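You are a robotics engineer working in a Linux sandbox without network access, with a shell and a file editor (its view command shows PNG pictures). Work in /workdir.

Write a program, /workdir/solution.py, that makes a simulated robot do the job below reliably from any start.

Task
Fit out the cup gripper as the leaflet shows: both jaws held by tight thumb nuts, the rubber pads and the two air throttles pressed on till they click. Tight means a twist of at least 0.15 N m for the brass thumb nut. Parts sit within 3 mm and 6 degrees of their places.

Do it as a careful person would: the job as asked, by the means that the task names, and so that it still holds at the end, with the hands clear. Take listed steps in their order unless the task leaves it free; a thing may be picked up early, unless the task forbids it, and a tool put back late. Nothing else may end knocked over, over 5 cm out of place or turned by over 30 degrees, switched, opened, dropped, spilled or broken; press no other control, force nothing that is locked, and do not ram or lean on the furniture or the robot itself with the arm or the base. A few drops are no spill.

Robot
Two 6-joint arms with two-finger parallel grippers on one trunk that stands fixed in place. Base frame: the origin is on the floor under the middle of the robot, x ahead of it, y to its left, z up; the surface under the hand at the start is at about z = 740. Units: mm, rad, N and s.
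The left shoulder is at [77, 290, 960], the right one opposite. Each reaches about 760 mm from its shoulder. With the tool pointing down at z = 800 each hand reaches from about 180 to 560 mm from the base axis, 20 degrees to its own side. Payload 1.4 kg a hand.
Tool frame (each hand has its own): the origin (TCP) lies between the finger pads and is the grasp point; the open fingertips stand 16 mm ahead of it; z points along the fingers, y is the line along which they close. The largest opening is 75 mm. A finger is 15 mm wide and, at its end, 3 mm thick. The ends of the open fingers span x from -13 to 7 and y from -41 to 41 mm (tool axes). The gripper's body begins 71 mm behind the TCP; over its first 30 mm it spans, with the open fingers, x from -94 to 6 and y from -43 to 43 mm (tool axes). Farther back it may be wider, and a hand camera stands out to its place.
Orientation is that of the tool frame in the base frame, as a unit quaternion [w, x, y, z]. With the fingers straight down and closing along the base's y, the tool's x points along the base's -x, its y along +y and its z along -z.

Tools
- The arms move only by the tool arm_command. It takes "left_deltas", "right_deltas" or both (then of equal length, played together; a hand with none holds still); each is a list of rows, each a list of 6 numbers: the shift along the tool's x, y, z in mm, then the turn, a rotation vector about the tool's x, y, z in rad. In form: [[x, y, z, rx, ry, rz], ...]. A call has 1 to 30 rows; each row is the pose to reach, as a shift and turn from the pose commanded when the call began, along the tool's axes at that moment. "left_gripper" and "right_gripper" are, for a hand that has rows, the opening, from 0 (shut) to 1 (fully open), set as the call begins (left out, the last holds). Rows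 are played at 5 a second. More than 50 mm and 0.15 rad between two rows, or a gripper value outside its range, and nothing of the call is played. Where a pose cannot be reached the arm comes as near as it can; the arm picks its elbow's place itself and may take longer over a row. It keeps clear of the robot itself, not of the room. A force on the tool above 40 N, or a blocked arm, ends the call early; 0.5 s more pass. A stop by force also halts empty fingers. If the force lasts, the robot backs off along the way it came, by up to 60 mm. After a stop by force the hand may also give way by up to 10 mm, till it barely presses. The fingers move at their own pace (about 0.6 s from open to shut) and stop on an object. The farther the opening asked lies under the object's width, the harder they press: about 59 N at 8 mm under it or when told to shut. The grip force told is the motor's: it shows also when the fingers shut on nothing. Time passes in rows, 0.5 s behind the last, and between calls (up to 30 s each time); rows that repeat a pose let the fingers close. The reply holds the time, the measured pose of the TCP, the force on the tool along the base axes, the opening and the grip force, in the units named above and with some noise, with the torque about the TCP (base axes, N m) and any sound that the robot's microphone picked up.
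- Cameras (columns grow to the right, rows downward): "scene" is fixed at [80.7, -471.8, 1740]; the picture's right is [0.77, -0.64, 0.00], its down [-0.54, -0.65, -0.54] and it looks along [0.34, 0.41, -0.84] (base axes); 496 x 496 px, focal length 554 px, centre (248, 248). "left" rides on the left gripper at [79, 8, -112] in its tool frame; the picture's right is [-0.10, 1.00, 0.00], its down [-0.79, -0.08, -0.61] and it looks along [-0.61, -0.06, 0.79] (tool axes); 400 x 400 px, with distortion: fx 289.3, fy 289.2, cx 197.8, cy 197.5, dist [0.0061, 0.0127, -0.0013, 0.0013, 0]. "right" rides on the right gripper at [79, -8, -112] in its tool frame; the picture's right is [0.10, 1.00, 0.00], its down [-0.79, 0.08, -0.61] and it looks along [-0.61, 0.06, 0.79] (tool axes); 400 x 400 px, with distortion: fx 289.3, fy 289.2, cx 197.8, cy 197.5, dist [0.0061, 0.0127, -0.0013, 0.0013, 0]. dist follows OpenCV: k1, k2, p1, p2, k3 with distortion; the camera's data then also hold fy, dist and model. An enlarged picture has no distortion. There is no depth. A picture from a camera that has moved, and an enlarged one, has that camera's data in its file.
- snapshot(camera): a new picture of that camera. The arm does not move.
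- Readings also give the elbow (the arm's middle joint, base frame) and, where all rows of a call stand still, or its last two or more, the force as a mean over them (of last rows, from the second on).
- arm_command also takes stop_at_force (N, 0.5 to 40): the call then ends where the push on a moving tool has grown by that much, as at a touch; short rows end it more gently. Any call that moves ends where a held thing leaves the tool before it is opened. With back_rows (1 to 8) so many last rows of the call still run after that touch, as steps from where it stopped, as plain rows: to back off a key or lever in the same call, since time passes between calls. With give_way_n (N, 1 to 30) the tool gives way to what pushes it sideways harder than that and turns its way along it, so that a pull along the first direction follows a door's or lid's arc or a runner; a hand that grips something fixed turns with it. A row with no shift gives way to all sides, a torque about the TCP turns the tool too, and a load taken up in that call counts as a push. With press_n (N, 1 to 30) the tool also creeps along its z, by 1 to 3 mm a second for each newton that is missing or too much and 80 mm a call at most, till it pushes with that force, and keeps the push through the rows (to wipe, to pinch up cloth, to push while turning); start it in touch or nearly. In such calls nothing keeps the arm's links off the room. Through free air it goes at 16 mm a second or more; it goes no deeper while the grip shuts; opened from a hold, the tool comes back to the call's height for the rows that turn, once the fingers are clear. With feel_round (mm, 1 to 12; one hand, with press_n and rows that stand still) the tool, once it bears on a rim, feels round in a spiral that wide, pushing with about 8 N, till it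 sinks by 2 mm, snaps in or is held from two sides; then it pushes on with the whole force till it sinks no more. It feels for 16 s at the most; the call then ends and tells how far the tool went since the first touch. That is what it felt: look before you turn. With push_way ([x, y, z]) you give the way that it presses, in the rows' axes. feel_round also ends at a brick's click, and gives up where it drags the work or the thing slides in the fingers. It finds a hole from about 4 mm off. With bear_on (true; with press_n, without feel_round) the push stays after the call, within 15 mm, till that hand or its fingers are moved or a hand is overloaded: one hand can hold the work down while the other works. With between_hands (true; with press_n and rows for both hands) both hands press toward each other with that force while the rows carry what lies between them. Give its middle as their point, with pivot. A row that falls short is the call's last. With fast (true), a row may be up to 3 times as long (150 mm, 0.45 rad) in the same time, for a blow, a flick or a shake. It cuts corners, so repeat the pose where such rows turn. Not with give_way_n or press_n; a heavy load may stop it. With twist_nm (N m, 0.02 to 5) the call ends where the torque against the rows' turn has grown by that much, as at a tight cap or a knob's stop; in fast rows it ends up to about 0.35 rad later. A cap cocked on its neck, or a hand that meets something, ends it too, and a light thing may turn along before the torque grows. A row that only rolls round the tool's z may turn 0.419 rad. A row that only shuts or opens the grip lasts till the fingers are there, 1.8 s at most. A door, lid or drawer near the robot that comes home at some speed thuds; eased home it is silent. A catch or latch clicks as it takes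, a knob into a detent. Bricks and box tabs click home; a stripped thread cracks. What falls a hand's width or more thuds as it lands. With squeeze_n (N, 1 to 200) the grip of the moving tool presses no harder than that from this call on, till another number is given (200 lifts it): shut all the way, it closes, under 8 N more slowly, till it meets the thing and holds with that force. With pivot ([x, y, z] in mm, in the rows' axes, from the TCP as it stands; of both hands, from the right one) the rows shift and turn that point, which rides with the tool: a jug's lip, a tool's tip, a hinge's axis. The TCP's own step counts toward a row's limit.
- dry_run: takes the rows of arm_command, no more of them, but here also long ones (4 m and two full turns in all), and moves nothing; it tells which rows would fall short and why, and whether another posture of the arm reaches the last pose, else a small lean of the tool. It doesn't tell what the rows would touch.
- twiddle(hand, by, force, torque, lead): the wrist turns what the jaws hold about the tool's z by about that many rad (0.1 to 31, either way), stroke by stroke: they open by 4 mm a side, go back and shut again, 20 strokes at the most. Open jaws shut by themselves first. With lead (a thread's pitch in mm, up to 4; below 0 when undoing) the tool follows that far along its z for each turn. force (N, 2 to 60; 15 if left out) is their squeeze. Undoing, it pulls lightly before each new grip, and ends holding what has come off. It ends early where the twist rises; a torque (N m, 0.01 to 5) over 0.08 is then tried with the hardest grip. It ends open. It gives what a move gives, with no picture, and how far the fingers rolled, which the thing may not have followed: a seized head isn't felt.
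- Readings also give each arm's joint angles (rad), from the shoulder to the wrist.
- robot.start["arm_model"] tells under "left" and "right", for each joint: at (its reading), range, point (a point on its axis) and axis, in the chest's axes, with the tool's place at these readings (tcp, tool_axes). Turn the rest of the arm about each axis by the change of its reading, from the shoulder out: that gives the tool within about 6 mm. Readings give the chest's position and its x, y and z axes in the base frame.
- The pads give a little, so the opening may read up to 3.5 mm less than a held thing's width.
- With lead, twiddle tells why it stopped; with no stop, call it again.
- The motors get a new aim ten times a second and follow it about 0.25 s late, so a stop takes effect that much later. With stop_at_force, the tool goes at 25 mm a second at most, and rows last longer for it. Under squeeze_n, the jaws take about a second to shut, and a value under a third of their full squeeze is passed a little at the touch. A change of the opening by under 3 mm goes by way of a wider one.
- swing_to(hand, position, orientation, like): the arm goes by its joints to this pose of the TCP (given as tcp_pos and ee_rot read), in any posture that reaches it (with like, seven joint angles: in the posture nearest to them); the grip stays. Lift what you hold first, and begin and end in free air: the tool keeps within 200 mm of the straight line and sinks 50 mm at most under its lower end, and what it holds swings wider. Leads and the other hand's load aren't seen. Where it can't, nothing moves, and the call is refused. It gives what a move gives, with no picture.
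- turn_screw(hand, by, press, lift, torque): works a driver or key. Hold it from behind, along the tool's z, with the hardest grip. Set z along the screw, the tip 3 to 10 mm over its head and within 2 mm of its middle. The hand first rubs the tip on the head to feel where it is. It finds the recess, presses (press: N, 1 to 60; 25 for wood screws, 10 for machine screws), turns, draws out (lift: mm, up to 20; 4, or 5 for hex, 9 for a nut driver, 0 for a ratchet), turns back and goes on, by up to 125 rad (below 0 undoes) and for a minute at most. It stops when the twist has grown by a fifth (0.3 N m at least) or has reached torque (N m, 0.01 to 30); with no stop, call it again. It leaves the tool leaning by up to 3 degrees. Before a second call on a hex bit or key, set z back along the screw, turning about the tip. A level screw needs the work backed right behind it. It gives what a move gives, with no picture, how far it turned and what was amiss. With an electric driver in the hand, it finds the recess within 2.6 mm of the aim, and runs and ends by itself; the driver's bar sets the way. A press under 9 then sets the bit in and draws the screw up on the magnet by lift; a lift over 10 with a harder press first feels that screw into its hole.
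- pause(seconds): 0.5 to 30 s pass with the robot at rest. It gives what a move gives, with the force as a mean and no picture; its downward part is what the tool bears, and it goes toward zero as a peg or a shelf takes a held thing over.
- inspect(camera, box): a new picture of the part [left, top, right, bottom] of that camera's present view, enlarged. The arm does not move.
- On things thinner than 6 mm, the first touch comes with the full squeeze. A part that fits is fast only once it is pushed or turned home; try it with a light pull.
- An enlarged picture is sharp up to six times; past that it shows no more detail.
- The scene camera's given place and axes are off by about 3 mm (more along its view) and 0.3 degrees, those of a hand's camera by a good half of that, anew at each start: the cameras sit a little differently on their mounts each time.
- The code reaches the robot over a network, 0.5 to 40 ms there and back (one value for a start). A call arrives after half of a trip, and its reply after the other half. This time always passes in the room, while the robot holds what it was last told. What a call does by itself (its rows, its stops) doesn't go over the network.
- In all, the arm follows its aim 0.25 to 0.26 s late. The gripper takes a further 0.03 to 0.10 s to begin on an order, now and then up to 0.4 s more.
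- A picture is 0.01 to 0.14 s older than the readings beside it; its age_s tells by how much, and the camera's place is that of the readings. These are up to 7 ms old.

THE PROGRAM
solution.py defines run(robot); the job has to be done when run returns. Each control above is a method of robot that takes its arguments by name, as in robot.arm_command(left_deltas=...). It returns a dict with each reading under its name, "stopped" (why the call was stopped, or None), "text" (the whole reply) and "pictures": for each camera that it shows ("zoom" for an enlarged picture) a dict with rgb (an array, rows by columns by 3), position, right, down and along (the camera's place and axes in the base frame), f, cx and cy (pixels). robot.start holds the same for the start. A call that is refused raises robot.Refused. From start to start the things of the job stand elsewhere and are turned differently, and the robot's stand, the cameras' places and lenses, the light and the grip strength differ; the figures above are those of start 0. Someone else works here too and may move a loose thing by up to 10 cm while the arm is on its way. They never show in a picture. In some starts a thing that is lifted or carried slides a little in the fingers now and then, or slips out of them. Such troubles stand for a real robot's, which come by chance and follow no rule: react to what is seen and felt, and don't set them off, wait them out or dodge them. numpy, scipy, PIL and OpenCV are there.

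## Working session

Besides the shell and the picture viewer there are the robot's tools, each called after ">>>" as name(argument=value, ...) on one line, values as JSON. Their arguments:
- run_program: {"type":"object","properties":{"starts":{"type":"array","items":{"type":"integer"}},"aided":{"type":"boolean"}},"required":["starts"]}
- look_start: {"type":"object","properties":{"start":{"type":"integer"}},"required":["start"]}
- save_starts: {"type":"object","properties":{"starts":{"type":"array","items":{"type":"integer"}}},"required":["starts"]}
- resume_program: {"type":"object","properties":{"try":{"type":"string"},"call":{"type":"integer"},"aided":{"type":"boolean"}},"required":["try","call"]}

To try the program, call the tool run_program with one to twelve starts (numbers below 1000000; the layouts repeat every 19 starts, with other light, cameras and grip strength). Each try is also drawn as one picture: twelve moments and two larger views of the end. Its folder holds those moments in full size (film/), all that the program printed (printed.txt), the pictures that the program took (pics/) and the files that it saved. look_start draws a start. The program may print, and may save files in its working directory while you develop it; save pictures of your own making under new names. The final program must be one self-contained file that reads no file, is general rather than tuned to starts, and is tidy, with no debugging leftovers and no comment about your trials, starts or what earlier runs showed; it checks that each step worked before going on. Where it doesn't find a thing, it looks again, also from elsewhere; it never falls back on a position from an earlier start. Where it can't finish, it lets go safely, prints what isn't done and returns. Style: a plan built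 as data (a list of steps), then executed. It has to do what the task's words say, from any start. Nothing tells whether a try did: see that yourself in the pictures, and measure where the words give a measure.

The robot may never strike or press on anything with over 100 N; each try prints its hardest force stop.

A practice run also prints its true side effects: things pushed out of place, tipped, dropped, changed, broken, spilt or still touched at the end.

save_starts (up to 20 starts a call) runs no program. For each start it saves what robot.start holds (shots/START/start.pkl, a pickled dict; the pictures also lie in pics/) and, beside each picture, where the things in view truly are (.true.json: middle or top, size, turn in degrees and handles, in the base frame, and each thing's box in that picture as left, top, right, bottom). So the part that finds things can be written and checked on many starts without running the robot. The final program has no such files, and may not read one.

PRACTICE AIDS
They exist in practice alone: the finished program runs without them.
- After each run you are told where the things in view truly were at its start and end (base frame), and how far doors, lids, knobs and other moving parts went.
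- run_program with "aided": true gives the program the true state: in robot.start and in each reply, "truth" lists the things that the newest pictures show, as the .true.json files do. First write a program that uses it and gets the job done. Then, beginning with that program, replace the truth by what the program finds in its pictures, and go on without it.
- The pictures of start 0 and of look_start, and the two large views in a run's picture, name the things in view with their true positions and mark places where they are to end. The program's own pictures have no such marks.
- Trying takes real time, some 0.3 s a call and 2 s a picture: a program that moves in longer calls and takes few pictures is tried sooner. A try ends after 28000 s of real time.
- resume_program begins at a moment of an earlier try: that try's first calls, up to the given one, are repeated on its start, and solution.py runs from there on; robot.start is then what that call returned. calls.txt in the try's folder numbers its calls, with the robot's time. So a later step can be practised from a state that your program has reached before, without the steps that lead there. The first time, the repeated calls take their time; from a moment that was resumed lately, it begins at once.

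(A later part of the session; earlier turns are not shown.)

View /tmp/a.png

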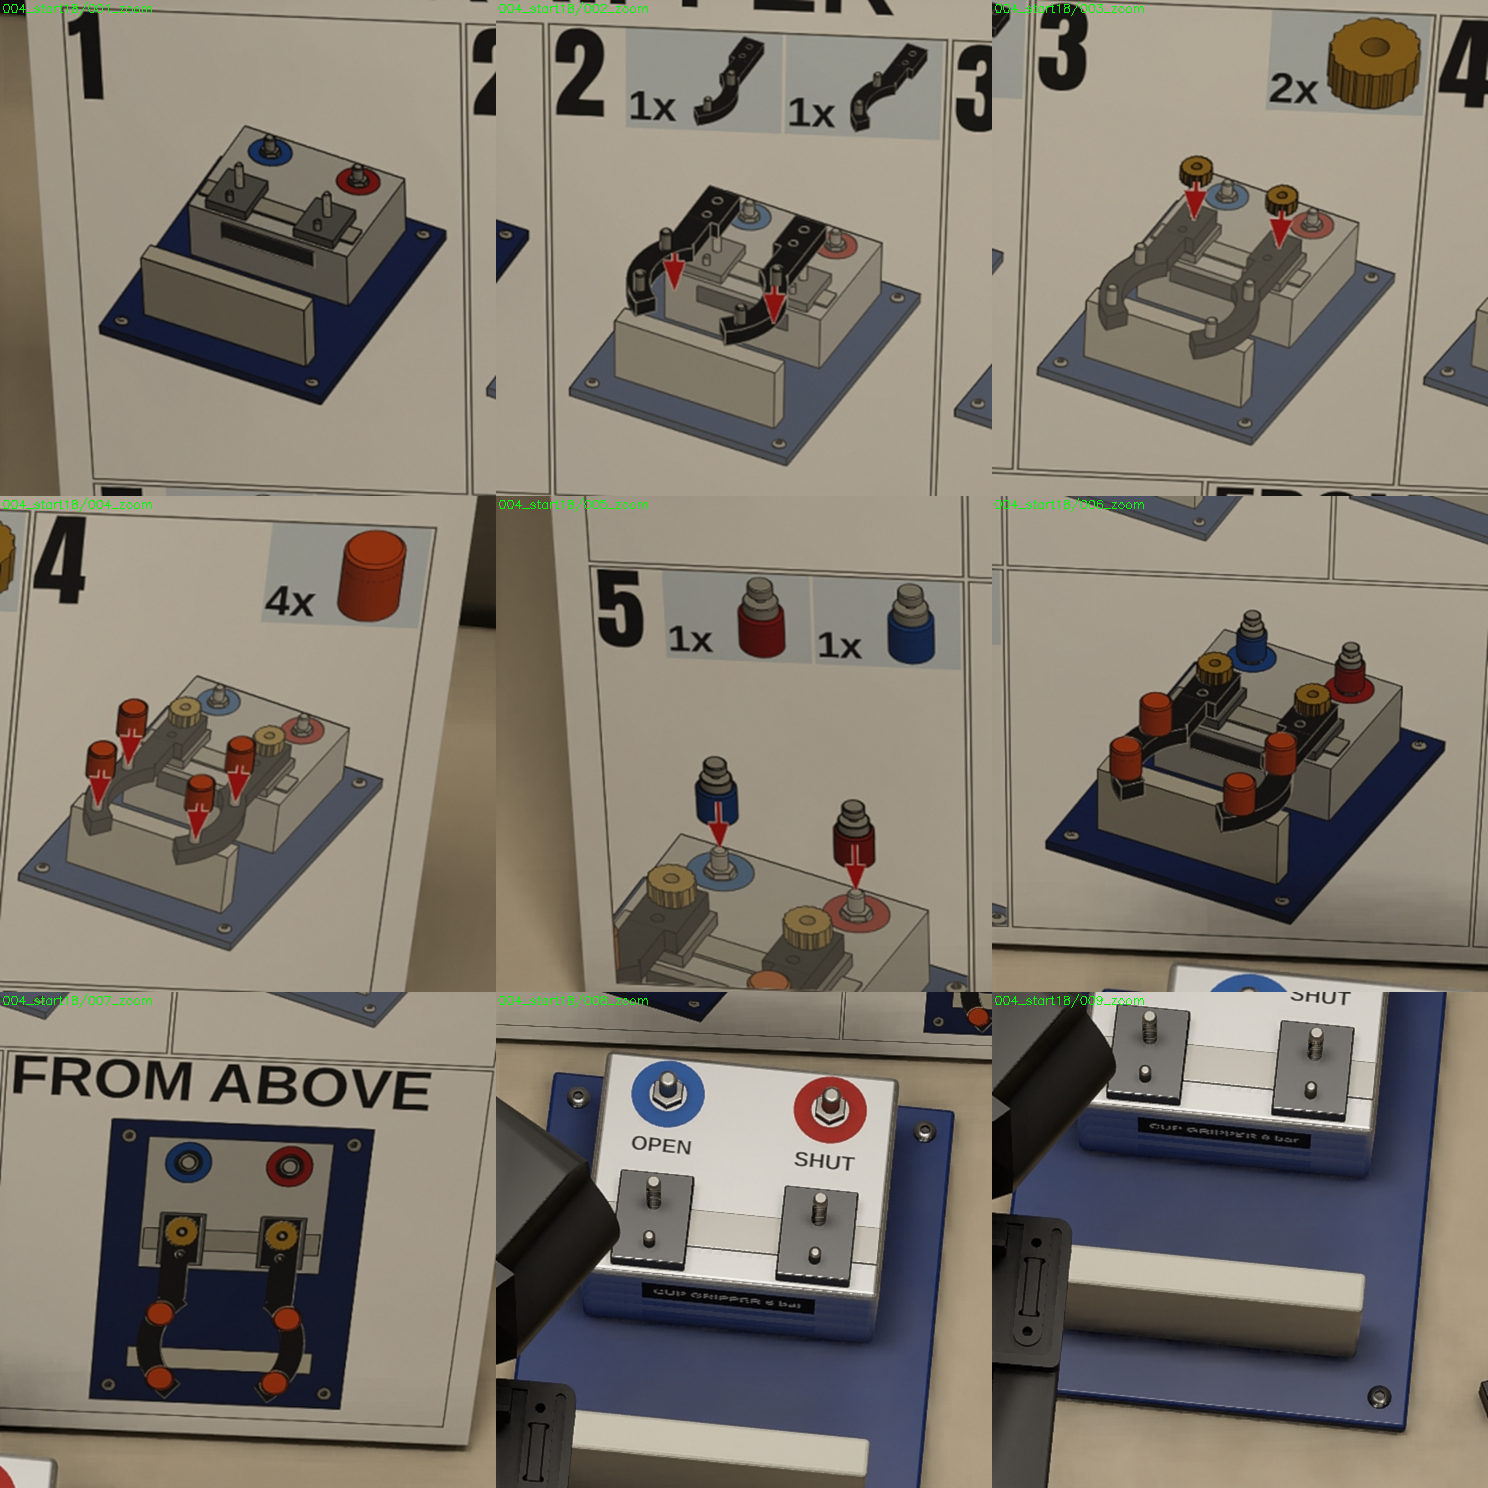

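View /workdir/runs/004_start18/film.png

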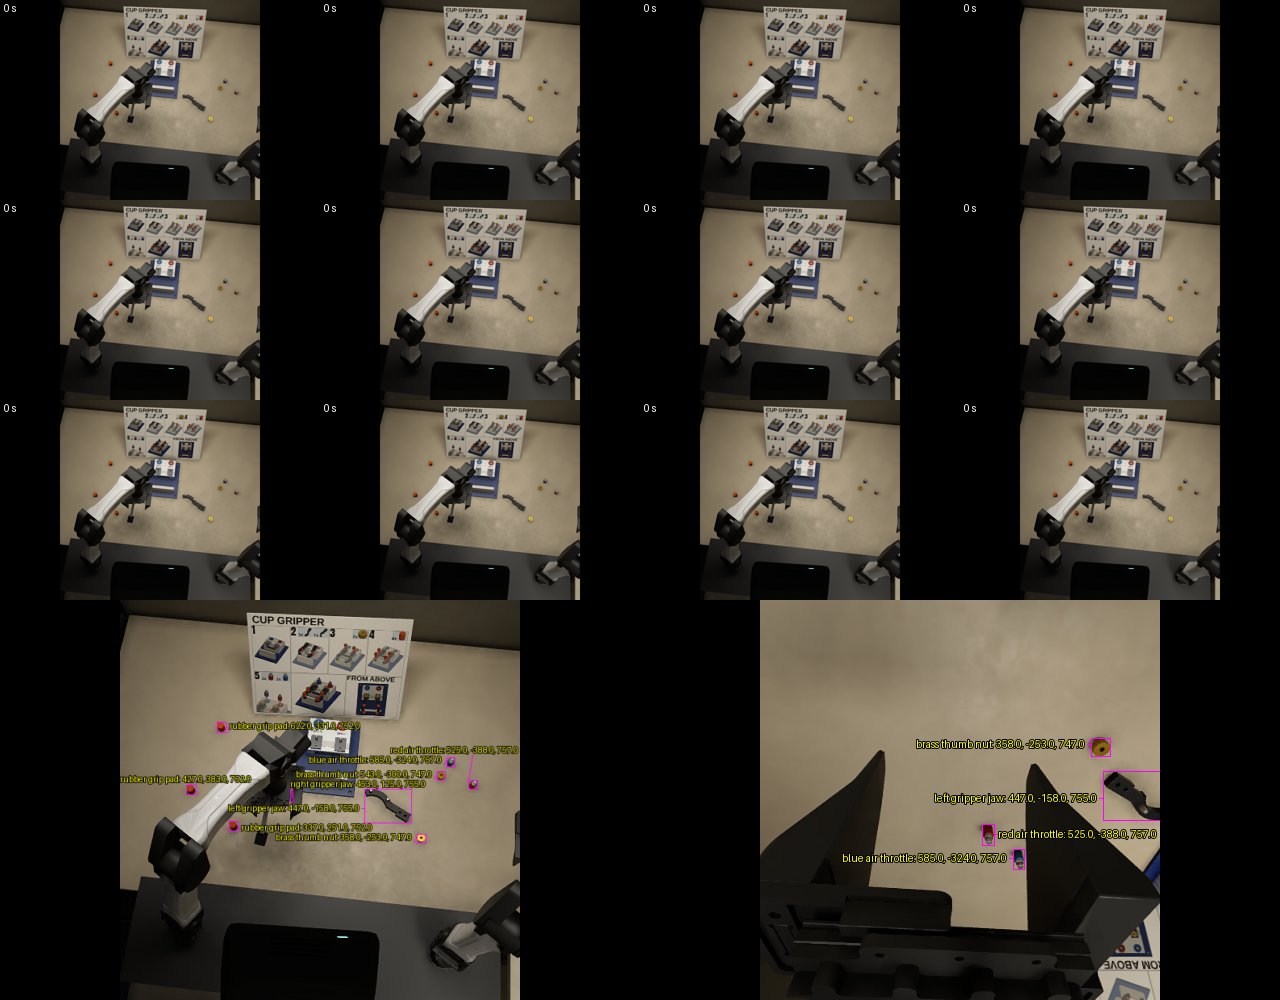

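```bash
cd /workdir; cat > dev/util.py <<'E'
import json,cv2,numpy as np,pickle,glob,os
np.set_printoptions(precision=2,suppress=True,linewidth=170)
def load(p):
    p=p.replace('.png','').replace('.json','')
    d=json.load(open(p+'.json'))
    for k in ('position','right','down','along','dist'):
        if k in d: d[k]=np.array(d[k],float)
    d['rgb']=cv2.imread(p+'.png')[:,:,::-1].copy()
    return d
def ray(p,u,v):
    return p['right']*(u-p['cx'])/p['f']+p['down']*(v-p['cy'])/p.get('fy',p['f'])+p['along']
def onz(p,u,v,z):
    r=ray(p,u,v); return p['position']+r*(z-p['position'][2])/r[2]
def truth(i):
    out={}
    for c in ('scene','left','right'):
        for t in json.load(open(f'shots/{i}/pics/000_{c}.true.json'))['things']:
            out[(t['name'],tuple(t['centre']))]=t
    return list(out.values())
E
cat > /tmp/t.py <<'E'
import sys; sys.path.insert(0,'dev')
from util import *
for i in range(20):
    d=pickle.load(open(f'shots/{i}/start.pkl','rb'))
    s=d['pictures']['scene']
    print(i,'cam',s['position'].round(),s['f'],'L',np.round(d['left_tcp_pos']),'R',np.round(d['right_tcp_pos']),'f',d['pictures']['left']['f'],d['arm_model']['left']['point'][0],d['arm_model']['right']['point'][0],d['chest position'])
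    print('   ',' '.join(f"{t['name'][:3]}({t['centre'][0]:.0f},{t['centre'][1]:.0f}"+(f",{t['yaw']:.0f})" if 'jaw' in t['name'] else ')') for t in sorted(truth(i),key=lambda t:t['name'])), {t['foot_top_z'][0] for t in truth(i)})
print({(t['name'],tuple(t['size']),t['tilt']) for i in range(20) for t in truth(i)})
p=load('runs/003_start1/pics/005_zoom')
for u,v in [(572,619),(550,818),(932,853)]: print(onz(p,u-496,v-496,748))
for u,v in [(901,631),(908,723)]: print(onz(p,u-496,v-496,795))
E
python3 /tmp/t.py
```

```text
0 cam [  81. -472. 1740.] 553.6 L [310. 126. 994.] R [ 295. -155.  994.] f 289.3 [60.0, 300.0, -40.9] [60.0, -300.0, -40.9] [-0.2, 0.2, 959.9]
    blu(556,-444) bra(451,-280) bra(475,-397) lef(423,-113,-101) red(629,-151) rig(410,144,75) rub(374,396) rub(436,208) rub(483,233) rub(589,288) {740.0}
1 cam [ 490. -593. 1464.] 460.3 L [241. 485. 993.] R [ 311. -120.  994.] f 289.3 [60.0, 300.0, -40.9] [60.0, -300.0, -40.9] [-0.0, 0.1, 960.0]
    blu(493,-254) bra(557,-77) bra(464,-162) lef(367,-23,-131) red(692,-177) rig(350,128,-175) rub(482,351) rub(555,205) rub(507,287) rub(601,230) {740.0}
2 cam [  24. -640. 1098.] 604.3 L [ 327.  230. 1025.] R [270. -37. 994.] f 289.3 [60.0, 300.0, -40.9] [60.0, -300.0, -40.9] [0.1, -0.2, 960.0]
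    blu(429,-195) bra(528,-119) bra(387,-245) lef(374,-43,54) red(399,-150) rig(412,218,-42) rub(429,316) rub(497,346) rub(486,529) rub(619,301) {740.0}
3 cam [ 181.  137. 1868.] 412.4 L [300. 146. 994.] R [ 258. -465. 1019.] f 289.3 [60.0, 300.0, -40.9] [60.0, -300.0, -40.9] [-0.1, 0.0, 960.1]
    blu(485,-374) bra(533,-298) bra(449,-249) lef(513,-176,85) red(765,-229) rig(619,181,117) rub(375,396) rub(430,326) rub(566,367) rub(690,311) {740.0}
4 cam [ 216.  592. 1677.] 488.5 L [230. 499. 994.] R [ 287. -425.  991.] f 289.3 [60.0, 300.0, -40.9] [60.0, -300.0, -40.9] [-0.2, 0.1, 959.8]
    blu(667,-293) bra(422,-74) bra(295,-110) lef(326,41,153) red(557,-170) rig(477,247,111) rub(373,371) rub(533,397) rub(504,351) rub(578,339) {740.0}
5 cam [ 164. -154. 1831.] 476.1 L [260. 466. 993.] R [ 262. -459.  991.] f 289.3 [60.0, 300.0, -40.9] [60.0, -300.0, -40.9] [-0.1, -0.3, 960.1]
    blu(506,-280) bra(439,-204) bra(440,-312) lef(429,-68,-160) red(556,-167) rig(343,197,28) rub(481,288) rub(433,209) rub(602,286) rub(525,270) {740.0}
6 cam [ 299. -574. 1698.] 585.9 L [269. 451. 992.] R [ 254. -474.  992.] f 289.3 [60.0, 300.0, -40.9] [60.0, -300.0, -40.9] [-0.1, -0.0, 960.1]
    blu(682,-360) bra(534,-200) bra(493,-324) lef(393,-169,-177) red(687,-194) rig(575,172,-153) rub(477,240) rub(504,330) rub(453,314) rub(576,272) {740.0}
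7 cam [ -274. -1079.  1180.] 681.4 L [312. 118. 994.] R [ 257. -470.  993.] f 289.3 [60.0, 300.0, -40.9] [60.0, -300.0, -40.9] [-0.1, 0.2, 960.1]
    blu(713,-301) bra(450,-263) bra(509,-217) lef(379,-99,125) red(551,-186) rig(412,112,35) rub(469,343) rub(462,294) rub(668,257) rub(537,201) {740.0}
8 cam [ 191.  494. 1723.] 495.9 L [256. 469. 992.] R [ 267. -459.  992.] f 289.3 [60.0, 300.0, -40.9] [60.0, -300.0, -40.9] [-0.0, -0.0, 960.0]
    blu(617,-195) bra(483,-226) bra(528,-287) lef(397,-128,-62) red(574,-322) rig(567,137,-83) rub(488,297) rub(438,143) rub(657,322) rub(436,258) {740.0}
9 cam [-361. -724. 1541.] 651.5 L [292. 161. 994.] R [ 302. -140.  993.] f 289.3 [60.0, 300.0, -40.9] [60.0, -300.0, -40.9] [-0.3, 0.0, 959.9]
    blu(424,-308) bra(505,-126) bra(501,-258) lef(376,-93,167) red(626,-211) rig(495,145,19) rub(553,325) rub(413,75) rub(438,248) rub(701,175) {740.0}
10 cam [ -36. -732. 1940.] 680.5 L [ 260.  462. 1019.] R [ 261. -460. 1025.] f 289.3 [60.0, 300.0, -40.9] [60.0, -300.0, -40.9] [-0.0, 0.0, 960.0]
    blu(744,-271) bra(321,-297) bra(486,-409) lef(527,-132,82) rig(300,117,6) rub(292,316) rub(491,294) rub(658,381) rub(448,242) {740.0}
11 cam [ 156. -489. 1712.] 542.6 L [ 272.  447. 1016.] R [ 251. -479.  992.] f 289.3 [60.0, 300.0, -40.9] [60.0, -300.0, -40.9] [-0.0, 0.2, 960.0]
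    blu(543,-363) bra(335,-281) bra(406,-295) lef(388,-186,-100) red(647,-253) rig(338,22,58) rub(411,308) rub(473,263) rub(516,350) rub(483,183) {740.0}
12 cam [ 386. -681. 1631.] 537.0 L [242. 490. 993.] R [ 279. -438.  993.] f 289.3 [60.0, 300.0, -40.9] [60.0, -300.0, -40.9] [0.0, -0.1, 960.0]
    blu(465,-253) bra(454,-159) bra(549,-196) lef(370,-51,9) red(556,-155) rig(493,235,8) rub(399,311) rub(541,366) rub(706,430) rub(575,243) {740.0}
13 cam [ 219.  521. 1705.] 477.0 L [ 257.  465. 1015.] R [ 308. -131.  994.] f 289.3 [60.0, 300.0, -40.9] [60.0, -300.0, -40.9] [-0.1, 0.2, 960.0]
    blu(533,-343) bra(501,-149) lef(366,-70,-36) red(671,-212) rig(573,212,97) rub(424,274) rub(317,253) rub(662,330) rub(512,279) {740.0}
14 cam [ 243. -603. 1675.] 563.3 L [270. 449. 993.] R [ 252. -476.  992.] f 289.3 [60.0, 300.0, -40.9] [60.0, -300.0, -40.9] [-0.1, 0.0, 960.0]
    blu(646,-335) bra(519,-304) bra(435,-411) lef(519,-156,14) red(532,-262) rig(413,97,37) rub(408,233) rub(585,289) rub(583,337) rub(676,259) {740.0}
15 cam [ 170.  241. 1855.] 450.2 L [312. 118. 994.] R [ 269. -458.  992.] f 289.3 [60.0, 300.0, -40.9] [60.0, -300.0, -40.9] [-0.1, 0.0, 960.0]
    blu(533,-360) bra(520,-226) bra(365,-276) lef(524,-127,100) red(482,-287) rig(419,160,-17) rub(423,376) rub(339,261) rub(677,434) rub(659,261) {740.0}
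16 cam [ 237.  256. 1845.] 566.2 L [268. 451. 990.] R [ 293. -156.  993.] f 289.3 [60.0, 300.0, -40.9] [60.0, -300.0, -40.9] [0.0, -0.0, 959.8]
    blu(520,-391) bra(501,-286) bra(315,-289) lef(378,-126,-63) red(622,-241) rig(547,161,81) rub(392,410) rub(549,250) rub(640,218) rub(705,207) {740.0}
17 cam [  64. -672. 1431.] 548.3 L [278. 444. 992.] R [ 286. -170. 1025.] f 289.3 [60.0, 300.0, -40.9] [60.0, -300.0, -40.9] [0.0, -0.0, 960.0]
    blu(589,-311) bra(455,-365) bra(375,-391) lef(407,-145,-88) red(566,-173) rig(389,102,-128) rub(347,295) rub(501,167) rub(642,221) {740.0}
18 cam [  -4.  -21. 2151.] 666.1 L [313. 117. 994.] R [ 262. -465.  993.] f 289.3 [60.0, 300.0, -40.9] [60.0, -300.0, -40.9] [0.0, -0.1, 960.0]
    blu(585,-324) bra(358,-253) bra(543,-300) lef(447,-158,153) red(525,-388) rig(453,125,-55) rub(427,383) rub(337,251) rub(622,331) rub(476,271) {740.0}
19 cam [ -23. -870. 1132.] 582.6 L [312. 120. 994.] R [ 296. -152.  994.] f 289.3 [60.0, 300.0, -40.9] [60.0, -300.0, -40.9] [0.0, 0.0, 960.1]
    blu(556,-444) bra(451,-280) bra(475,-397) lef(423,-113,-101) red(629,-151) rig(410,144,75) rub(374,396) rub(436,208) rub(483,233) rub(589,288) {740.0}
{('right gripper jaw', (35.0, 142.0, 30.0), 0), ('blue air throttle', (18.0, 18.0, 35.0), 0), ('brass thumb nut', (21.0, 22.0, 14.0), 0), ('red air throttle', (18.0, 18.0, 35.0), 0), ('left gripper jaw', (35.0, 142.0, 30.0), 0), ('rubber grip pad', (20.0, 20.0, 25.0), 0)}
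[463.65 143.55 748.  ]
[463.38  -1.51 748.  ]
[653.68  -2.01 748.  ]
[636.4 106.  795. ]
[636.42  40.66 795.  ]
```

```bash
cd /workdir; cat > solution.py <<'E'
import time, numpy as np, sys, os
def run(robot):
    print(os.getcwd(), sys.version, [a for a in dir(robot) if not a.startswith('_')])
    def show(tag,r,t):
        print(tag,'%.2fs'%(time.time()-t),r.get('clock'),r.get('left_tcp_pos'),r.get('left_ee_rot'),r.get('left_force'),r.get('left_torque'),r.get('left_joint angles'),list(r['pictures']),r['stopped'])
    t=time.time(); r=robot.arm_command(left_deltas=[[-20,0,20,0,0,0],[-40,0,40,0,0,0]]); show('a',r,t); print(r['text'])
    t=time.time(); r=robot.pause(seconds=0.5); show('p',r,t); print(r['text'])
    t=time.time(); r=robot.pause(seconds=3); show('p',r,t)
    for ax in (0,1,2):
        for s in (1,1,1,1,1,1,-1,-1,-1,-1,-1,-1):
            d=[0]*6; d[ax]=2*s
            t=time.time(); r=robot.arm_command(left_deltas=[d]); show(str(d),r,t)
    t=time.time(); r=robot.snapshot(camera='left'); show('snap',r,t); print(r['text'])
    t=time.time(); r=robot.inspect(camera='left',box=[100,100,300,300]); show('insp',r,t); print(r['text'],{k:v for k,v in r['pictures']['zoom'].items() if k!='rgb'},r['pictures']['zoom']['rgb'].shape)
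    t=time.time(); r=robot.inspect(camera='left',box=[100,100,300,200]); show('insp',r,t); print(r['text'],{k:v for k,v in r['pictures']['zoom'].items() if k!='rgb'},r['pictures']['zoom']['rgb'].shape)
    t=time.time(); r=robot.dry_run(left_deltas=[[-100,0,130,0,0,0],[-200,0,130,0,0,0],[-250,0,130,0,0,0]]); show('dry',r,t); print(r['text'])
    t=time.time(); r=robot.swing_to(hand='left',position=[400,200,950],orientation=[0,0,1,0]); show('swing',r,t); print(r['text'])
E
```

```text
(no output)
```

>>> run_program(starts=[0], aided=true)

```text
start 0: the program ran to its end; ended at 32 s after 44 calls; force stops 0; side effects: none; picture: runs/005_start0/film.png
truly, at the start (base frame, mm): left gripper jaw middle [423.0, -113.0, 755.0], turned -101.0 degrees; right gripper jaw middle [410.0, 144.0, 755.0], turned 75.0 degrees; brass thumb nut middle [451.0, -280.0, 747.0], turned 2.0 degrees; brass thumb nut middle [475.0, -397.0, 747.0], turned 121.0 degrees; rubber grip pad middle [374.0, 396.0, 752.0], turned -85.0 degrees; rubber grip pad middle [436.0, 208.0, 752.0], turned -123.0 degrees; rubber grip pad middle [483.0, 233.0, 752.0], turned -88.0 degrees; rubber grip pad middle [589.0, 288.0, 752.0], turned 114.0 degrees; blue air throttle middle [556.0, -444.0, 757.0], turned -81.0 degrees; red air throttle middle [629.0, -151.0, 757.0], turned -8.0 degrees
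truly, at the end (base frame, mm): left gripper jaw middle [423.0, -113.0, 755.0], turned -101.0 degrees; right gripper jaw middle [410.0, 144.0, 755.0], turned 75.0 degrees; brass thumb nut middle [451.0, -280.0, 747.0], turned 2.0 degrees; brass thumb nut middle [475.0, -397.0, 747.0], turned 121.0 degrees; rubber grip pad middle [374.0, 396.0, 752.0], turned -85.0 degrees; rubber grip pad middle [436.0, 208.0, 752.0], turned -123.0 degrees; rubber grip pad middle [483.0, 233.0, 752.0], turned -88.0 degrees; rubber grip pad middle [589.0, 288.0, 752.0], turned 114.0 degrees; blue air throttle middle [556.0, -444.0, 757.0], turned -81.0 degrees; red air throttle middle [629.0, -151.0, 757.0], turned -8.0 degrees
 [-3.9, 1.7, -1.3] [-0.01, 0.0, -0.01] [0.48, 0.401, 0.0, 1.468, 1.269, 1.576, 0.478] [] None
[0, 0, -2, 0, 0, 0] 1.32s 29.7 [350.1, 126.8, 949.9] [0.003, 0.002, 1.0, 0.002] [0.6, 0.3, -0.6] [-0.03, -0.04, -0.03] [0.48, 0.403, 0.0, 1.457, 1.278, 1.576, 0.478] [] None
[0, 0, -2, 0, 0, 0] 1.11s 30.4 [350.3, 127.1, 951.6] [0.003, 0.002, 1.0, 0.002] [-2.3, 0.8, -2.1] [-0.04, -0.03, -0.03] [0.48, 0.403, 0.0, 1.45, 1.285, 1.576, 0.476] [] None
[0, 0, -2, 0, 0, 0] 1.25s 31.1 [350.4, 126.7, 953.4] [0.003, 0.002, 1.0, 0.002] [-0.7, 1.4, -0.9] [0.0, -0.05, -0.05] [0.482, 0.403, 0.0, 1.443, 1.292, 1.576, 0.478] [] None
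snap 0.84s None None None None None None ['left'] None
taken
insp 0.60s None None None None None None ['zoom'] None
2.00 times; it has an f, cx and cy of its own {'position': array([ 269.9,  134.3, 1065.7]), 'right': array([0.1013, 0.9949, 0.0031]), 'down': array([ 0.7835, -0.0817,  0.616 ]), 'along': array([ 0.613 , -0.06  , -0.7878]), 'f': 579.0, 'cx': 195.7, 'cy': 194.7, 'age_s': 0.041} (400, 400, 3)
insp 0.69s None None None None None None ['zoom'] None
2.00 times; it has an f, cx and cy of its own {'position': array([ 270. ,  134.3, 1065.7]), 'right': array([0.1013, 0.9949, 0.0031]), 'down': array([ 0.7835, -0.0817,  0.616 ]), 'along': array([ 0.6131, -0.06  , -0.7877]), 'f': 579.3, 'cx': 195.7, 'cy': 294.8, 'age_s': 0.028} (400, 400, 3)
dry 0.22s None None None None None None [] None
left hand would fall short: row 2, 3 (row 2: joint 4 at its end (1 is at the shoulder); short by 36.0 mm and 0.0 rad; no clear posture reaches the last pose from here; it does with the tool turned by [0.0, -0.524, 0.0] rad about the base axes)
swing 1.22s 32.0 [401.3, 200.6, 949.6] [0.007, 0.0, 1.0, 0.003] [-0.8, -0.1, -0.2] [0.04, -0.02, 0.04] [0.257, 0.483, 0.0, 1.339, 1.306, 1.58, 0.257] [] None
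clock: 32.0
left_tcp_pos: [401.3, 200.6, 949.6]
left_ee_rot: [0.007, 0.0, 1.0, 0.003]
left_force: [-0.8, -0.1, -0.2]
left_torque: [0.04, -0.02, 0.04]
left_width: 74.9
left_grasp_force: 0.1
left_joint angles: [0.257, 0.483, 0.0, 1.339, 1.306, 1.58, 0.257]
left_elbow: [200.0, 263.7, 1195.0]
right_tcp_pos: [294.7, -155.2, 993.6]
right_ee_rot: [-0.002, -0.001, 1.0, 0.001]
right_force: [-0.1, 0.1, -0.3]
right_torque: [0.03, 0.04, -0.05]
right_width: 74.7
right_grasp_force: 0.1
right_joint angles: [0.476, 0.162, 0.0, 1.597, 1.384, 1.567, 0.476]
right_elbow: [113.7, -270.1, 1220.9]
chest position: [-0.2, 0.2, 959.9]
chest axes: [[1.0, 0.0, 0.0], [0.0, 1.0, 0.0], [0.0, 0.0, 1.0]]
```

```bash
cd /workdir; d=$(ls -d runs/* | tail -1); cat $d/printed.txt; ls $d/pics | wc -l; head -5 $d/calls.txt
```

```text
/workdir/runs/005_start0 3.13.15 (main, Aug  5 2026, 12:25:43) [GCC 15.3.0] ['Refused', 'start']
a 2.11s 0.9 [348.2, 126.2, 954.7] [0.003, 0.0, 1.0, 0.002] [2.0, -2.2, 0.5] [0.01, 0.03, 0.08] [0.483, 0.398, 0.0, 1.447, 1.295, 1.576, 0.483] [] None
clock: 0.9
left_tcp_pos: [348.2, 126.2, 954.7]
left_ee_rot: [0.003, 0.0, 1.0, 0.002]
left_force: [2.0, -2.2, 0.5]
left_torque: [0.01, 0.03, 0.08]
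left_width: 74.9
left_grasp_force: 0.1
left_joint angles: [0.483, 0.398, 0.0, 1.447, 1.295, 1.576, 0.483]
left_elbow: [168.9, 243.4, 1200.7]
right_tcp_pos: [294.8, -155.4, 993.6]
right_ee_rot: [-0.002, 0.0, 1.0, 0.001]
right_force: [-1.1, 0.0, 0.7]
right_torque: [-0.01, 0.03, 0.01]
right_width: 74.7
right_grasp_force: 0.1
right_joint angles: [0.476, 0.161, 0.0, 1.597, 1.384, 1.567, 0.476]
right_elbow: [113.7, -270.1, 1220.9]
left joints allow a turn about the tool's z of: [2.618, -1.571]
chest position: [-0.2, 0.2, 959.9]
chest axes: [[1.0, 0.0, 0.0], [0.0, 1.0, 0.0], [0.0, 0.0, 1.0]]
p 1.89s 1.9 [348.1, 126.1, 954.3] [0.002, 0.0, 1.0, 0.002] [-1.2, 0.6, -0.4] [0.04, -0.01, -0.03] [0.485, 0.398, 0.0, 1.447, 1.295, 1.576, 0.483] [] None
clock: 1.9
left_tcp_pos: [348.1, 126.1, 954.3]
left_ee_rot: [0.002, 0.0, 1.0, 0.002]
left_force: [-1.2, 0.6, -0.4]
left_mean force: [-1.56, 0.44, -0.69]
left_torque: [0.04, -0.01, -0.03]
left_width: 74.9
left_grasp_force: 0.1
left_joint angles: [0.485, 0.398, 0.0, 1.447, 1.295, 1.576, 0.483]
left_elbow: [168.9, 243.4, 1200.7]
right_tcp_pos: [294.7, -155.3, 993.6]
right_ee_rot: [-0.002, 0.0, 1.0, 0.001]
right_force: [-0.8, -0.8, -0.5]
right_mean force: [0.1, 0.01, -0.12]
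right_torque: [0.08, 0.01, -0.02]
right_width: 74.7
right_grasp_force: 0.1
right_joint angles: [0.476, 0.161, 0.0, 1.597, 1.384, 1.567, 0.476]
right_elbow: [113.7, -270.1, 1220.9]
chest position: [-0.2, 0.2, 959.9]
chest axes: [[1.0, 0.0, 0.0], [0.0, 1.0, 0.0], [0.0, 0.0, 1.0]]
p 4.59s 5.4 [348.2, 126.2, 954.4] [0.002, 0.0, 1.0, 0.002] [-0.3, 0.5, 0.1] [0.0, 0.0, 0.0] [0.485, 0.398, 0.0, 1.447, 1.295, 1.576, 0.483] [] None
[2, 0, 0, 0, 0, 0] 2.02s 6.2 [348.0, 125.9, 954.5] [0.002, 0.001, 1.0, 0.002] [1.1, 0.0, -0.2] [-0.01, -0.01, 0.05] [0.485, 0.398, 0.0, 1.447, 1.295, 1.576, 0.483] [] None
[2, 0, 0, 0, 0, 0] 0.84s 6.9 [345.8, 126.5, 953.1] [0.0, 0.001, 1.0, 0.004] [2.1, -1.5, 0.9] [0.02, 0.01, 0.0] [0.487, 0.394, 0.0, 1.457, 1.293, 1.576, 0.485] [] None
[2, 0, 0, 0, 0, 0] 1.16s 7.6 [344.3, 126.7, 952.1] [-0.001, 0.001, 1.0, 0.004] [1.3, -1.0, 0.9] [0.01, 0.05, 0.0] [0.487, 0.391, 0.0, 1.466, 1.29, 1.576, 0.485] [] None
[2, 0, 0, 0, 0, 0] 1.13s 8.3 [342.8, 126.9, 953.2] [0.0, 0.001, 1.0, 0.002] [1.4, -0.7, -0.1] [-0.01, 0.01, -0.01] [0.49, 0.382, 0.0, 1.473, 1.288, 1.576, 0.489] [] None
[2, 0, 0, 0, 0, 0] 1.08s 9.0 [340.3, 126.6, 953.4] [0.0, 0.001, 1.0, 0.004] [1.6, -0.3, 1.1] [0.02, -0.01, -0.01] [0.494, 0.375, 0.0, 1.484, 1.286, 1.576, 0.49] [] None
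[2, 0, 0, 0, 0, 0] 1.04s 9.7 [338.1, 127.0, 953.4] [0.0, 0.001, 1.0, 0.004] [4.7, -2.2, 1.5] [0.02, 0.01, -0.02] [0.496, 0.367, 0.0, 1.496, 1.283, 1.576, 0.494] [] None
[-2, 0, 0, 0, 0, 0] 1.03s 10.4 [338.5, 127.3, 953.4] [0.0, 0.001, 1.0, 0.004] [-0.5, 1.8, -0.3] [0.02, 0.03, 0.0] [0.494, 0.368, 0.0, 1.494, 1.285, 1.576, 0.492] [] None
[-2, 0, 0, 0, 0, 0] 1.31s 11.1 [341.1, 126.5, 954.8] [0.003, 0.0, 1.0, 0.001] [-2.0, 0.1, -1.2] [-0.03, 0.02, 0.02] [0.492, 0.368, 0.0, 1.484, 1.285, 1.576, 0.492] [] None
[-2, 0, 0, 0, 0, 0] 1.62s 11.9 [342.7, 126.2, 954.3] [0.003, 0.0, 1.0, 0.002] [-1.7, 1.0, 0.8] [0.0, -0.02, 0.03] [0.49, 0.375, 0.0, 1.477, 1.285, 1.576, 0.49] [] None
[-2, 0, 0, 0, 0, 0] 1.13s 12.6 [344.6, 125.9, 954.4] [0.004, 0.0, 1.0, 0.001] [-1.2, -0.4, -0.4] [-0.01, -0.01, 0.01] [0.49, 0.382, 0.0, 1.468, 1.286, 1.576, 0.489] [] None
[-2, 0, 0, 0, 0, 0] 0.88s 13.3 [347.2, 125.7, 954.4] [0.004, 0.0, 1.0, 0.001] [-1.1, 0.0, -0.5] [0.03, -0.02, 0.0] [0.487, 0.391, 0.0, 1.454, 1.29, 1.576, 0.487] [] None
[-2, 0, 0, 0, 0, 0] 0.96s 14.0 [349.2, 125.7, 954.1] [0.004, 0.0, 1.0, 0.001] [-1.5, 0.4, 0.3] [0.01, 0.0, -0.01] [0.485, 0.4, 0.0, 1.445, 1.292, 1.576, 0.483] [] None
[0, 2, 0, 0, 0, 0] 1.11s 14.7 [350.2, 127.5, 954.2] [0.004, 0.0, 1.0, 0.001] [0.5, 0.9, -0.6] [0.0, 0.0, 0.03] [0.48, 0.4, 0.0, 1.445, 1.292, 1.576, 0.48] [] None
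[0, 2, 0, 0, 0, 0] 1.11s 15.4 [350.6, 128.9, 954.0] [0.004, 0.0, 1.0, 0.002] [-0.4, -0.3, 0.2] [-0.05, 0.01, 0.0] [0.475, 0.4, 0.0, 1.445, 1.292, 1.576, 0.475] [] None
[0, 2, 0, 0, 0, 0] 1.13s 16.1 [349.6, 131.9, 952.6] [0.0, 0.0, 1.0, 0.003] [1.4, 0.1, 0.5] [-0.01, -0.01, 0.03] [0.469, 0.398, 0.0, 1.456, 1.292, 1.576, 0.468] [] None
[0, 2, 0, 0, 0, 0] 1.13s 16.9 [350.3, 133.5, 953.1] [0.001, 0.0, 1.0, 0.003] [1.1, -1.0, -0.2] [0.01, -0.02, -0.01] [0.464, 0.396, 0.0, 1.456, 1.292, 1.576, 0.464] [] None
[0, 2, 0, 0, 0, 0] 1.93s 17.6 [349.4, 135.4, 952.5] [0.0, 0.0, 1.0, 0.003] [0.6, 0.3, -0.6] [0.04, 0.01, 0.0] [0.461, 0.391, 0.0, 1.464, 1.29, 1.576, 0.459] [] None
[0, 2, 0, 0, 0, 0] 1.01s 18.3 [349.6, 137.9, 952.4] [0.0, 0.0, 1.0, 0.003] [-2.3, 0.1, -1.3] [0.01, 0.01, 0.02] [0.456, 0.387, 0.0, 1.47, 1.288, 1.576, 0.454] [] None
[0, -2, 0, 0, 0, 0] 1.37s 19.0 [349.4, 136.8, 952.4] [0.0, 0.001, 1.0, 0.003] [-1.1, 0.2, -1.0] [0.04, -0.04, -0.03] [0.457, 0.389, 0.0, 1.468, 1.288, 1.576, 0.456] [] None
[0, -2, 0, 0, 0, 0] 0.77s 19.7 [349.4, 135.7, 952.7] [0.001, 0.001, 1.0, 0.003] [-2.5, 1.0, -0.4] [0.01, 0.0, -0.03] [0.461, 0.389, 0.0, 1.466, 1.288, 1.576, 0.459] [] None
[0, -2, 0, 0, 0, 0] 0.85s 20.4 [350.9, 133.4, 954.6] [0.004, 0.001, 1.0, 0.001] [-0.7, 0.8, 0.3] [0.01, 0.03, -0.01] [0.464, 0.389, 0.0, 1.457, 1.288, 1.576, 0.463] [] None
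[0, -2, 0, 0, 0, 0] 1.39s 21.1 [350.4, 131.8, 954.1] [0.003, 0.001, 1.0, 0.002] [-2.8, 1.0, -2.4] [0.02, -0.03, 0.02] [0.469, 0.394, 0.0, 1.452, 1.29, 1.576, 0.468] [] None
[0, -2, 0, 0, 0, 0] 1.33s 21.9 [351.0, 129.4, 954.5] [0.004, 0.001, 1.0, 0.001] [-1.7, 1.4, -1.0] [0.0, 0.0, -0.02] [0.475, 0.398, 0.0, 1.445, 1.292, 1.576, 0.471] [] None
[0, -2, 0, 0, 0, 0] 1.30s 22.6 [350.4, 127.3, 954.6] [0.003, 0.001, 1.0, 0.001] [-1.8, 1.8, -1.2] [-0.01, 0.03, -0.02] [0.48, 0.401, 0.0, 1.442, 1.293, 1.576, 0.476] [] None
[0, 0, 2, 0, 0, 0] 1.61s 23.3 [351.0, 126.8, 953.8] [0.005, 0.002, 1.0, 0.0] [-0.1, 0.0, -0.2] [0.04, 0.05, -0.02] [0.48, 0.401, 0.0, 1.443, 1.288, 1.576, 0.476] [] None
[0, 0, 2, 0, 0, 0] 1.08s 24.0 [350.7, 126.9, 952.4] [0.004, 0.002, 1.0, 0.001] [-0.5, 0.6, 0.9] [0.02, 0.0, -0.01] [0.48, 0.401, 0.0, 1.45, 1.283, 1.576, 0.476] [] None
[0, 0, 2, 0, 0, 0] 0.97s 24.7 [350.5, 126.8, 950.4] [0.004, 0.002, 1.0, 0.001] [0.4, 0.5, 0.1] [0.0, 0.01, -0.06] [0.48, 0.401, 0.0, 1.457, 1.276, 1.576, 0.476] [] None
[0, 0, 2, 0, 0, 0] 1.25s 25.4 [350.4, 126.9, 948.3] [0.004, 0.002, 1.0, 0.001] [-0.1, -0.5, 0.4] [0.01, 0.03, 0.0] [0.48, 0.401, 0.0, 1.466, 1.269, 1.576, 0.478] [] None
[0, 0, 2, 0, 0, 0] 1.18s 26.1 [350.4, 126.8, 946.4] [0.004, 0.002, 1.0, 0.001] [0.2, 2.0, 0.4] [0.01, 0.0, -0.03] [0.48, 0.401, 0.0, 1.473, 1.26, 1.576, 0.478] [] None
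[0, 0, 2, 0, 0, 0] 1.18s 26.9 [350.7, 126.8, 944.9] [0.005, 0.002, 1.0, 0.0] [-0.1, 0.6, -0.2] [0.01, 0.0, 0.02] [0.48, 0.401, 0.0, 1.478, 1.253, 1.576, 0.478] [] None
[0, 0, -2, 0, 0, 0] 0.92s 27.6 [350.3, 127.0, 945.1] [0.004, 0.002, 1.0, 0.001] [-1.2, 0.4, -0.1] [-0.01, -0.02, -0.02] [0.48, 0.401, 0.0, 1.478, 1.255, 1.576, 0.478] [] None
[0, 0, -2, 0, 0, 0] 1.04s 28.3 [349.9, 126.9, 946.1] [0.003, 0.002, 1.0, 0.001] [-1.8, 1.3, -1.4] [0.02, 0.02, -0.04] [0.48, 0.401, 0.0, 1.475, 1.26, 1.576, 0.478] [] None
[0, 0, -2, 0, 0, 0] 1.67s 29.0 [349.7, 127.2, 947.6] [0.003, 0.002, 1.0, 0.002] [-3.9, 1.7, -1.3] [-0.01, 0.0, -0.01] [0.48, 0.401, 0.0, 1.468, 1.269, 1.576, 0.478] [] None
[0, 0, -2, 0, 0, 0] 1.32s 29.7 [350.1, 126.8, 949.9] [0.003, 0.002, 1.0, 0.002] [0.6, 0.3, -0.6] [-0.03, -0.04, -0.03] [0.48, 0.403, 0.0, 1.457, 1.278, 1.576, 0.478] [] None
[0, 0, -2, 0, 0, 0] 1.11s 30.4 [350.3, 127.1, 951.6] [0.003, 0.002, 1.0, 0.002] [-2.3, 0.8, -2.1] [-0.04, -0.03, -0.03] [0.48, 0.403, 0.0, 1.45, 1.285, 1.576, 0.476] [] None
[0, 0, -2, 0, 0, 0] 1.25s 31.1 [350.4, 126.7, 953.4] [0.003, 0.002, 1.0, 0.002] [-0.7, 1.4, -0.9] [0.0, -0.05, -0.05] [0.482, 0.403, 0.0, 1.443, 1.292, 1.576, 0.478] [] None
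snap 0.84s None None None None None None ['left'] None
taken
insp 0.60s None None None None None None ['zoom'] None
2.00 times; it has an f, cx and cy of its own {'position': array([ 269.9,  134.3, 1065.7]), 'right': array([0.1013, 0.9949, 0.0031]), 'down': array([ 0.7835, -0.0817,  0.616 ]), 'along': array([ 0.613 , -0.06  , -0.7878]), 'f': 579.0, 'cx': 195.7, 'cy': 194.7, 'age_s': 0.041} (400, 400, 3)
insp 0.69s None None None None None None ['zoom'] None
2.00 times; it has an f, cx and cy of its own {'position': array([ 270. ,  134.3, 1065.7]), 'right': array([0.1013, 0.9949, 0.0031]), 'down': array([ 0.7835, -0.0817,  0.616 ]), 'along': array([ 0.6131, -0.06  , -0.7877]), 'f': 579.3, 'cx': 195.7, 'cy': 294.8, 'age_s': 0.028} (400, 400, 3)
dry 0.22s None None None None None None [] None
left hand would fall short: row 2, 3 (row 2: joint 4 at its end (1 is at the shoulder); short by 36.0 mm and 0.0 rad; no clear posture reaches the last pose from here; it does with the tool turned by [0.0, -0.524, 0.0] rad about the base axes)
swing 1.22s 32.0 [401.3, 200.6, 949.6] [0.007, 0.0, 1.0, 0.003] [-0.8, -0.1, -0.2] [0.04, -0.02, 0.04] [0.257, 0.483, 0.0, 1.339, 1.306, 1.58, 0.257] [] None
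clock: 32.0
left_tcp_pos: [401.3, 200.6, 949.6]
left_ee_rot: [0.007, 0.0, 1.0, 0.003]
left_force: [-0.8, -0.1, -0.2]
left_torque: [0.04, -0.02, 0.04]
left_width: 74.9
left_grasp_force: 0.1
left_joint angles: [0.257, 0.483, 0.0, 1.339, 1.306, 1.58, 0.257]
left_elbow: [200.0, 263.7, 1195.0]
right_tcp_pos: [294.7, -155.2, 993.6]
right_ee_rot: [-0.002, -0.001, 1.0, 0.001]
right_force: [-0.1, 0.1, -0.3]
right_torque: [0.03, 0.04, -0.05]
right_width: 74.7
right_grasp_force: 0.1
right_joint angles: [0.476, 0.162, 0.0, 1.597, 1.384, 1.567, 0.476]
right_elbow: [113.7, -270.1, 1220.9]
chest position: [-0.2, 0.2, 959.9]
chest axes: [[1.0, 0.0, 0.0], [0.0, 1.0, 0.0], [0.0, 0.0, 1.0]]
12
1 0.9 s arm_command
2 1.9 s pause
3 5.4 s pause
4 6.2 s arm_command
5 6.9 s arm_command
```

```bash
cd /workdir; cat > dev/kin.py <<'E'
import numpy as np
from scipy.spatial.transform import Rotation as Rot

def rot(v): return Rot.from_rotvec(v).as_matrix()
def rotvec(R): return Rot.from_matrix(R).as_rotvec()
def rz(a): c,s=np.cos(a),np.sin(a); return np.array([[c,-s,0],[s,c,0],[0,0,1.]])
def ry(a): c,s=np.cos(a),np.sin(a); return np.array([[c,0,s],[0,1.,0],[-s,0,c]])
def rx(a): c,s=np.cos(a),np.sin(a); return np.array([[1.,0,0],[0,c,-s],[0,s,c]])
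def pose(p=(0,0,0),R=None):
    T=np.eye(4); T[:3,3]=p
    if R is not None: T[:3,:3]=R
    return T
def inv(T): return pose(-T[:3,:3].T@T[:3,3],T[:3,:3].T)
def apply(T,P): return np.asarray(P,float)@T[:3,:3].T+T[:3,3]
DOWN=np.diag([-1.,1,-1])
def attitude(yaw,tilt): return rz(yaw)@ry(-tilt)@DOWN
def quat(R): return np.roll(Rot.from_matrix(R).as_quat(),1)
def read_pose(r,side): return pose(r[side+'_tcp_pos'],Rot.from_quat(np.roll(r[side+'_ee_rot'],-1)).as_matrix())

class Kin:
    """geometric angles: az, shoulder, elbow, wrist pitch, wrist yaw, roll"""
    def __init__(s,start,side):
        m=start['arm_model'][side]
        C=pose(start['chest position'],np.array(start['chest axes']).T)
        k=[0,1,3,4,5,6]
        s.P=apply(C,np.array(m['point'])[k]); s.A=np.array(m['axis'])[k]@C[:3,:3].T
        s.A/=np.linalg.norm(s.A,axis=1)[:,None]
        s.at=np.array(m['at'])[k]; s.range=np.array(m['range'])[k]
        s.T0=C@pose(m['tcp'],Rot.from_matrix(np.array(m['tool_axes']).T).as_matrix())
    def fk(s,q,full=False):
        T=np.eye(4); P=[];A=[]
        for p,a,d in zip(s.P,s.A,q-s.at):
            P.append(apply(T,p)); A.append(T[:3,:3]@a)
            R=rot(a*d); T=T@pose(p-R@p,R)
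        T=T@s.T0
        return (T,np.array(P),np.array(A)) if full else T
    def jac(s,q):
        T,P,A=s.fk(q,True)
        return np.hstack([np.cross(A,T[:3,3]-P),A]).T
    def ik(s,T,q=None):
        q=(s.at if q is None else q).copy()
        for i in range(60):
            F=s.fk(q); e=np.r_[T[:3,3]-F[:3,3],200*rotvec(T[:3,:3]@F[:3,:3].T)]
            if np.abs(e).max()<1e-3: break
            J=s.jac(q); J[3:]*=200
            d=np.linalg.solve(J.T@J+30*np.eye(6),J.T@e)
            q=np.clip(q+d*min(1,0.4/np.abs(d).max()),s.range[:,0],s.range[:,1])
        return q,np.linalg.norm(e)
E
cat > /tmp/t.py <<'E'
import sys; sys.path.insert(0,'dev')
from util import *; from kin import *
for i in (0,1,5):
  d=pickle.load(open(f'shots/{i}/start.pkl','rb'))
  for side in ('left','right'):
    k=Kin(d,side)
    T,P,A=k.fk(np.array([0,0,np.pi/2,0,np.pi/2,0]),True)
    print(side,P.round(1).tolist(),T[:3].round(3).tolist()); 
    if i==0: print(A.round(3).tolist())
E
python3 /tmp/t.py
```

```text
left [[59.8, 300.2, 919.0], [79.8, 300.2, 959.9], [79.7, 300.2, 1223.9], [324.8, 300.2, 1283.9], [398.8, 300.2, 1323.4], [434.1, 300.2, 1283.9]] [[0.0, -0.0, 1.0, 565.126], [-0.0, 1.0, 0.0, 300.22], [-1.0, -0.0, 0.0, 1239.894]]
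[[0.0, 0.0, -1.0], [0.0, 1.0, 0.0], [0.0, 1.0, -0.0], [0.0, 1.0, 0.0], [-0.0, 0.0, 1.0], [-1.0, -0.0, -0.0]]
right [[59.8, -299.8, 919.0], [79.8, -299.8, 959.9], [79.8, -299.7, 1223.9], [324.8, -299.8, 1284.0], [398.8, -299.8, 1323.5], [434.1, -299.8, 1284.0]] [[0.0, 0.0, 1.0, 565.12], [-0.0, 1.0, -0.0, -299.816], [-1.0, -0.0, 0.0, 1239.946]]
[[0.0, 0.0, 1.0], [0.0, 1.0, 0.0], [0.0, 1.0, -0.0], [0.0, 1.0, -0.0], [0.0, -0.0, -1.0], [1.0, -0.0, 0.0]]
left [[60.0, 300.1, 919.1], [80.0, 300.1, 960.0], [80.1, 300.1, 1224.0], [325.0, 300.1, 1284.0], [399.0, 300.1, 1323.6], [434.3, 300.1, 1284.0]] [[-0.0, -0.0, 1.0, 565.329], [0.0, 1.0, 0.0, 300.151], [-1.0, 0.0, -0.0, 1239.988]]
right [[60.0, -299.9, 919.1], [80.0, -299.9, 960.0], [80.0, -299.9, 1224.0], [325.0, -299.9, 1284.0], [399.0, -299.9, 1323.5], [434.3, -299.9, 1284.0]] [[-0.0, 0.0, 1.0, 565.304], [-0.0, 1.0, -0.0, -299.947], [-1.0, -0.0, -0.0, 1239.994]]
left [[59.9, 299.7, 919.2], [79.9, 299.7, 960.1], [79.9, 299.7, 1224.1], [324.9, 299.7, 1284.1], [398.9, 299.7, 1323.7], [434.2, 299.8, 1284.1]] [[0.0, -0.0, 1.0, 565.239], [0.0, 1.0, 0.0, 299.761], [-1.0, 0.0, 0.0, 1240.183]]
right [[59.9, -300.3, 919.2], [79.9, -300.3, 960.1], [79.9, -300.2, 1224.1], [324.9, -300.2, 1284.1], [398.9, -300.3, 1323.7], [434.2, -300.3, 1284.1]] [[0.0, 0.0, 1.0, 565.2], [0.0, 1.0, -0.0, -300.291], [-1.0, 0.0, 0.0, 1240.119]]
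```

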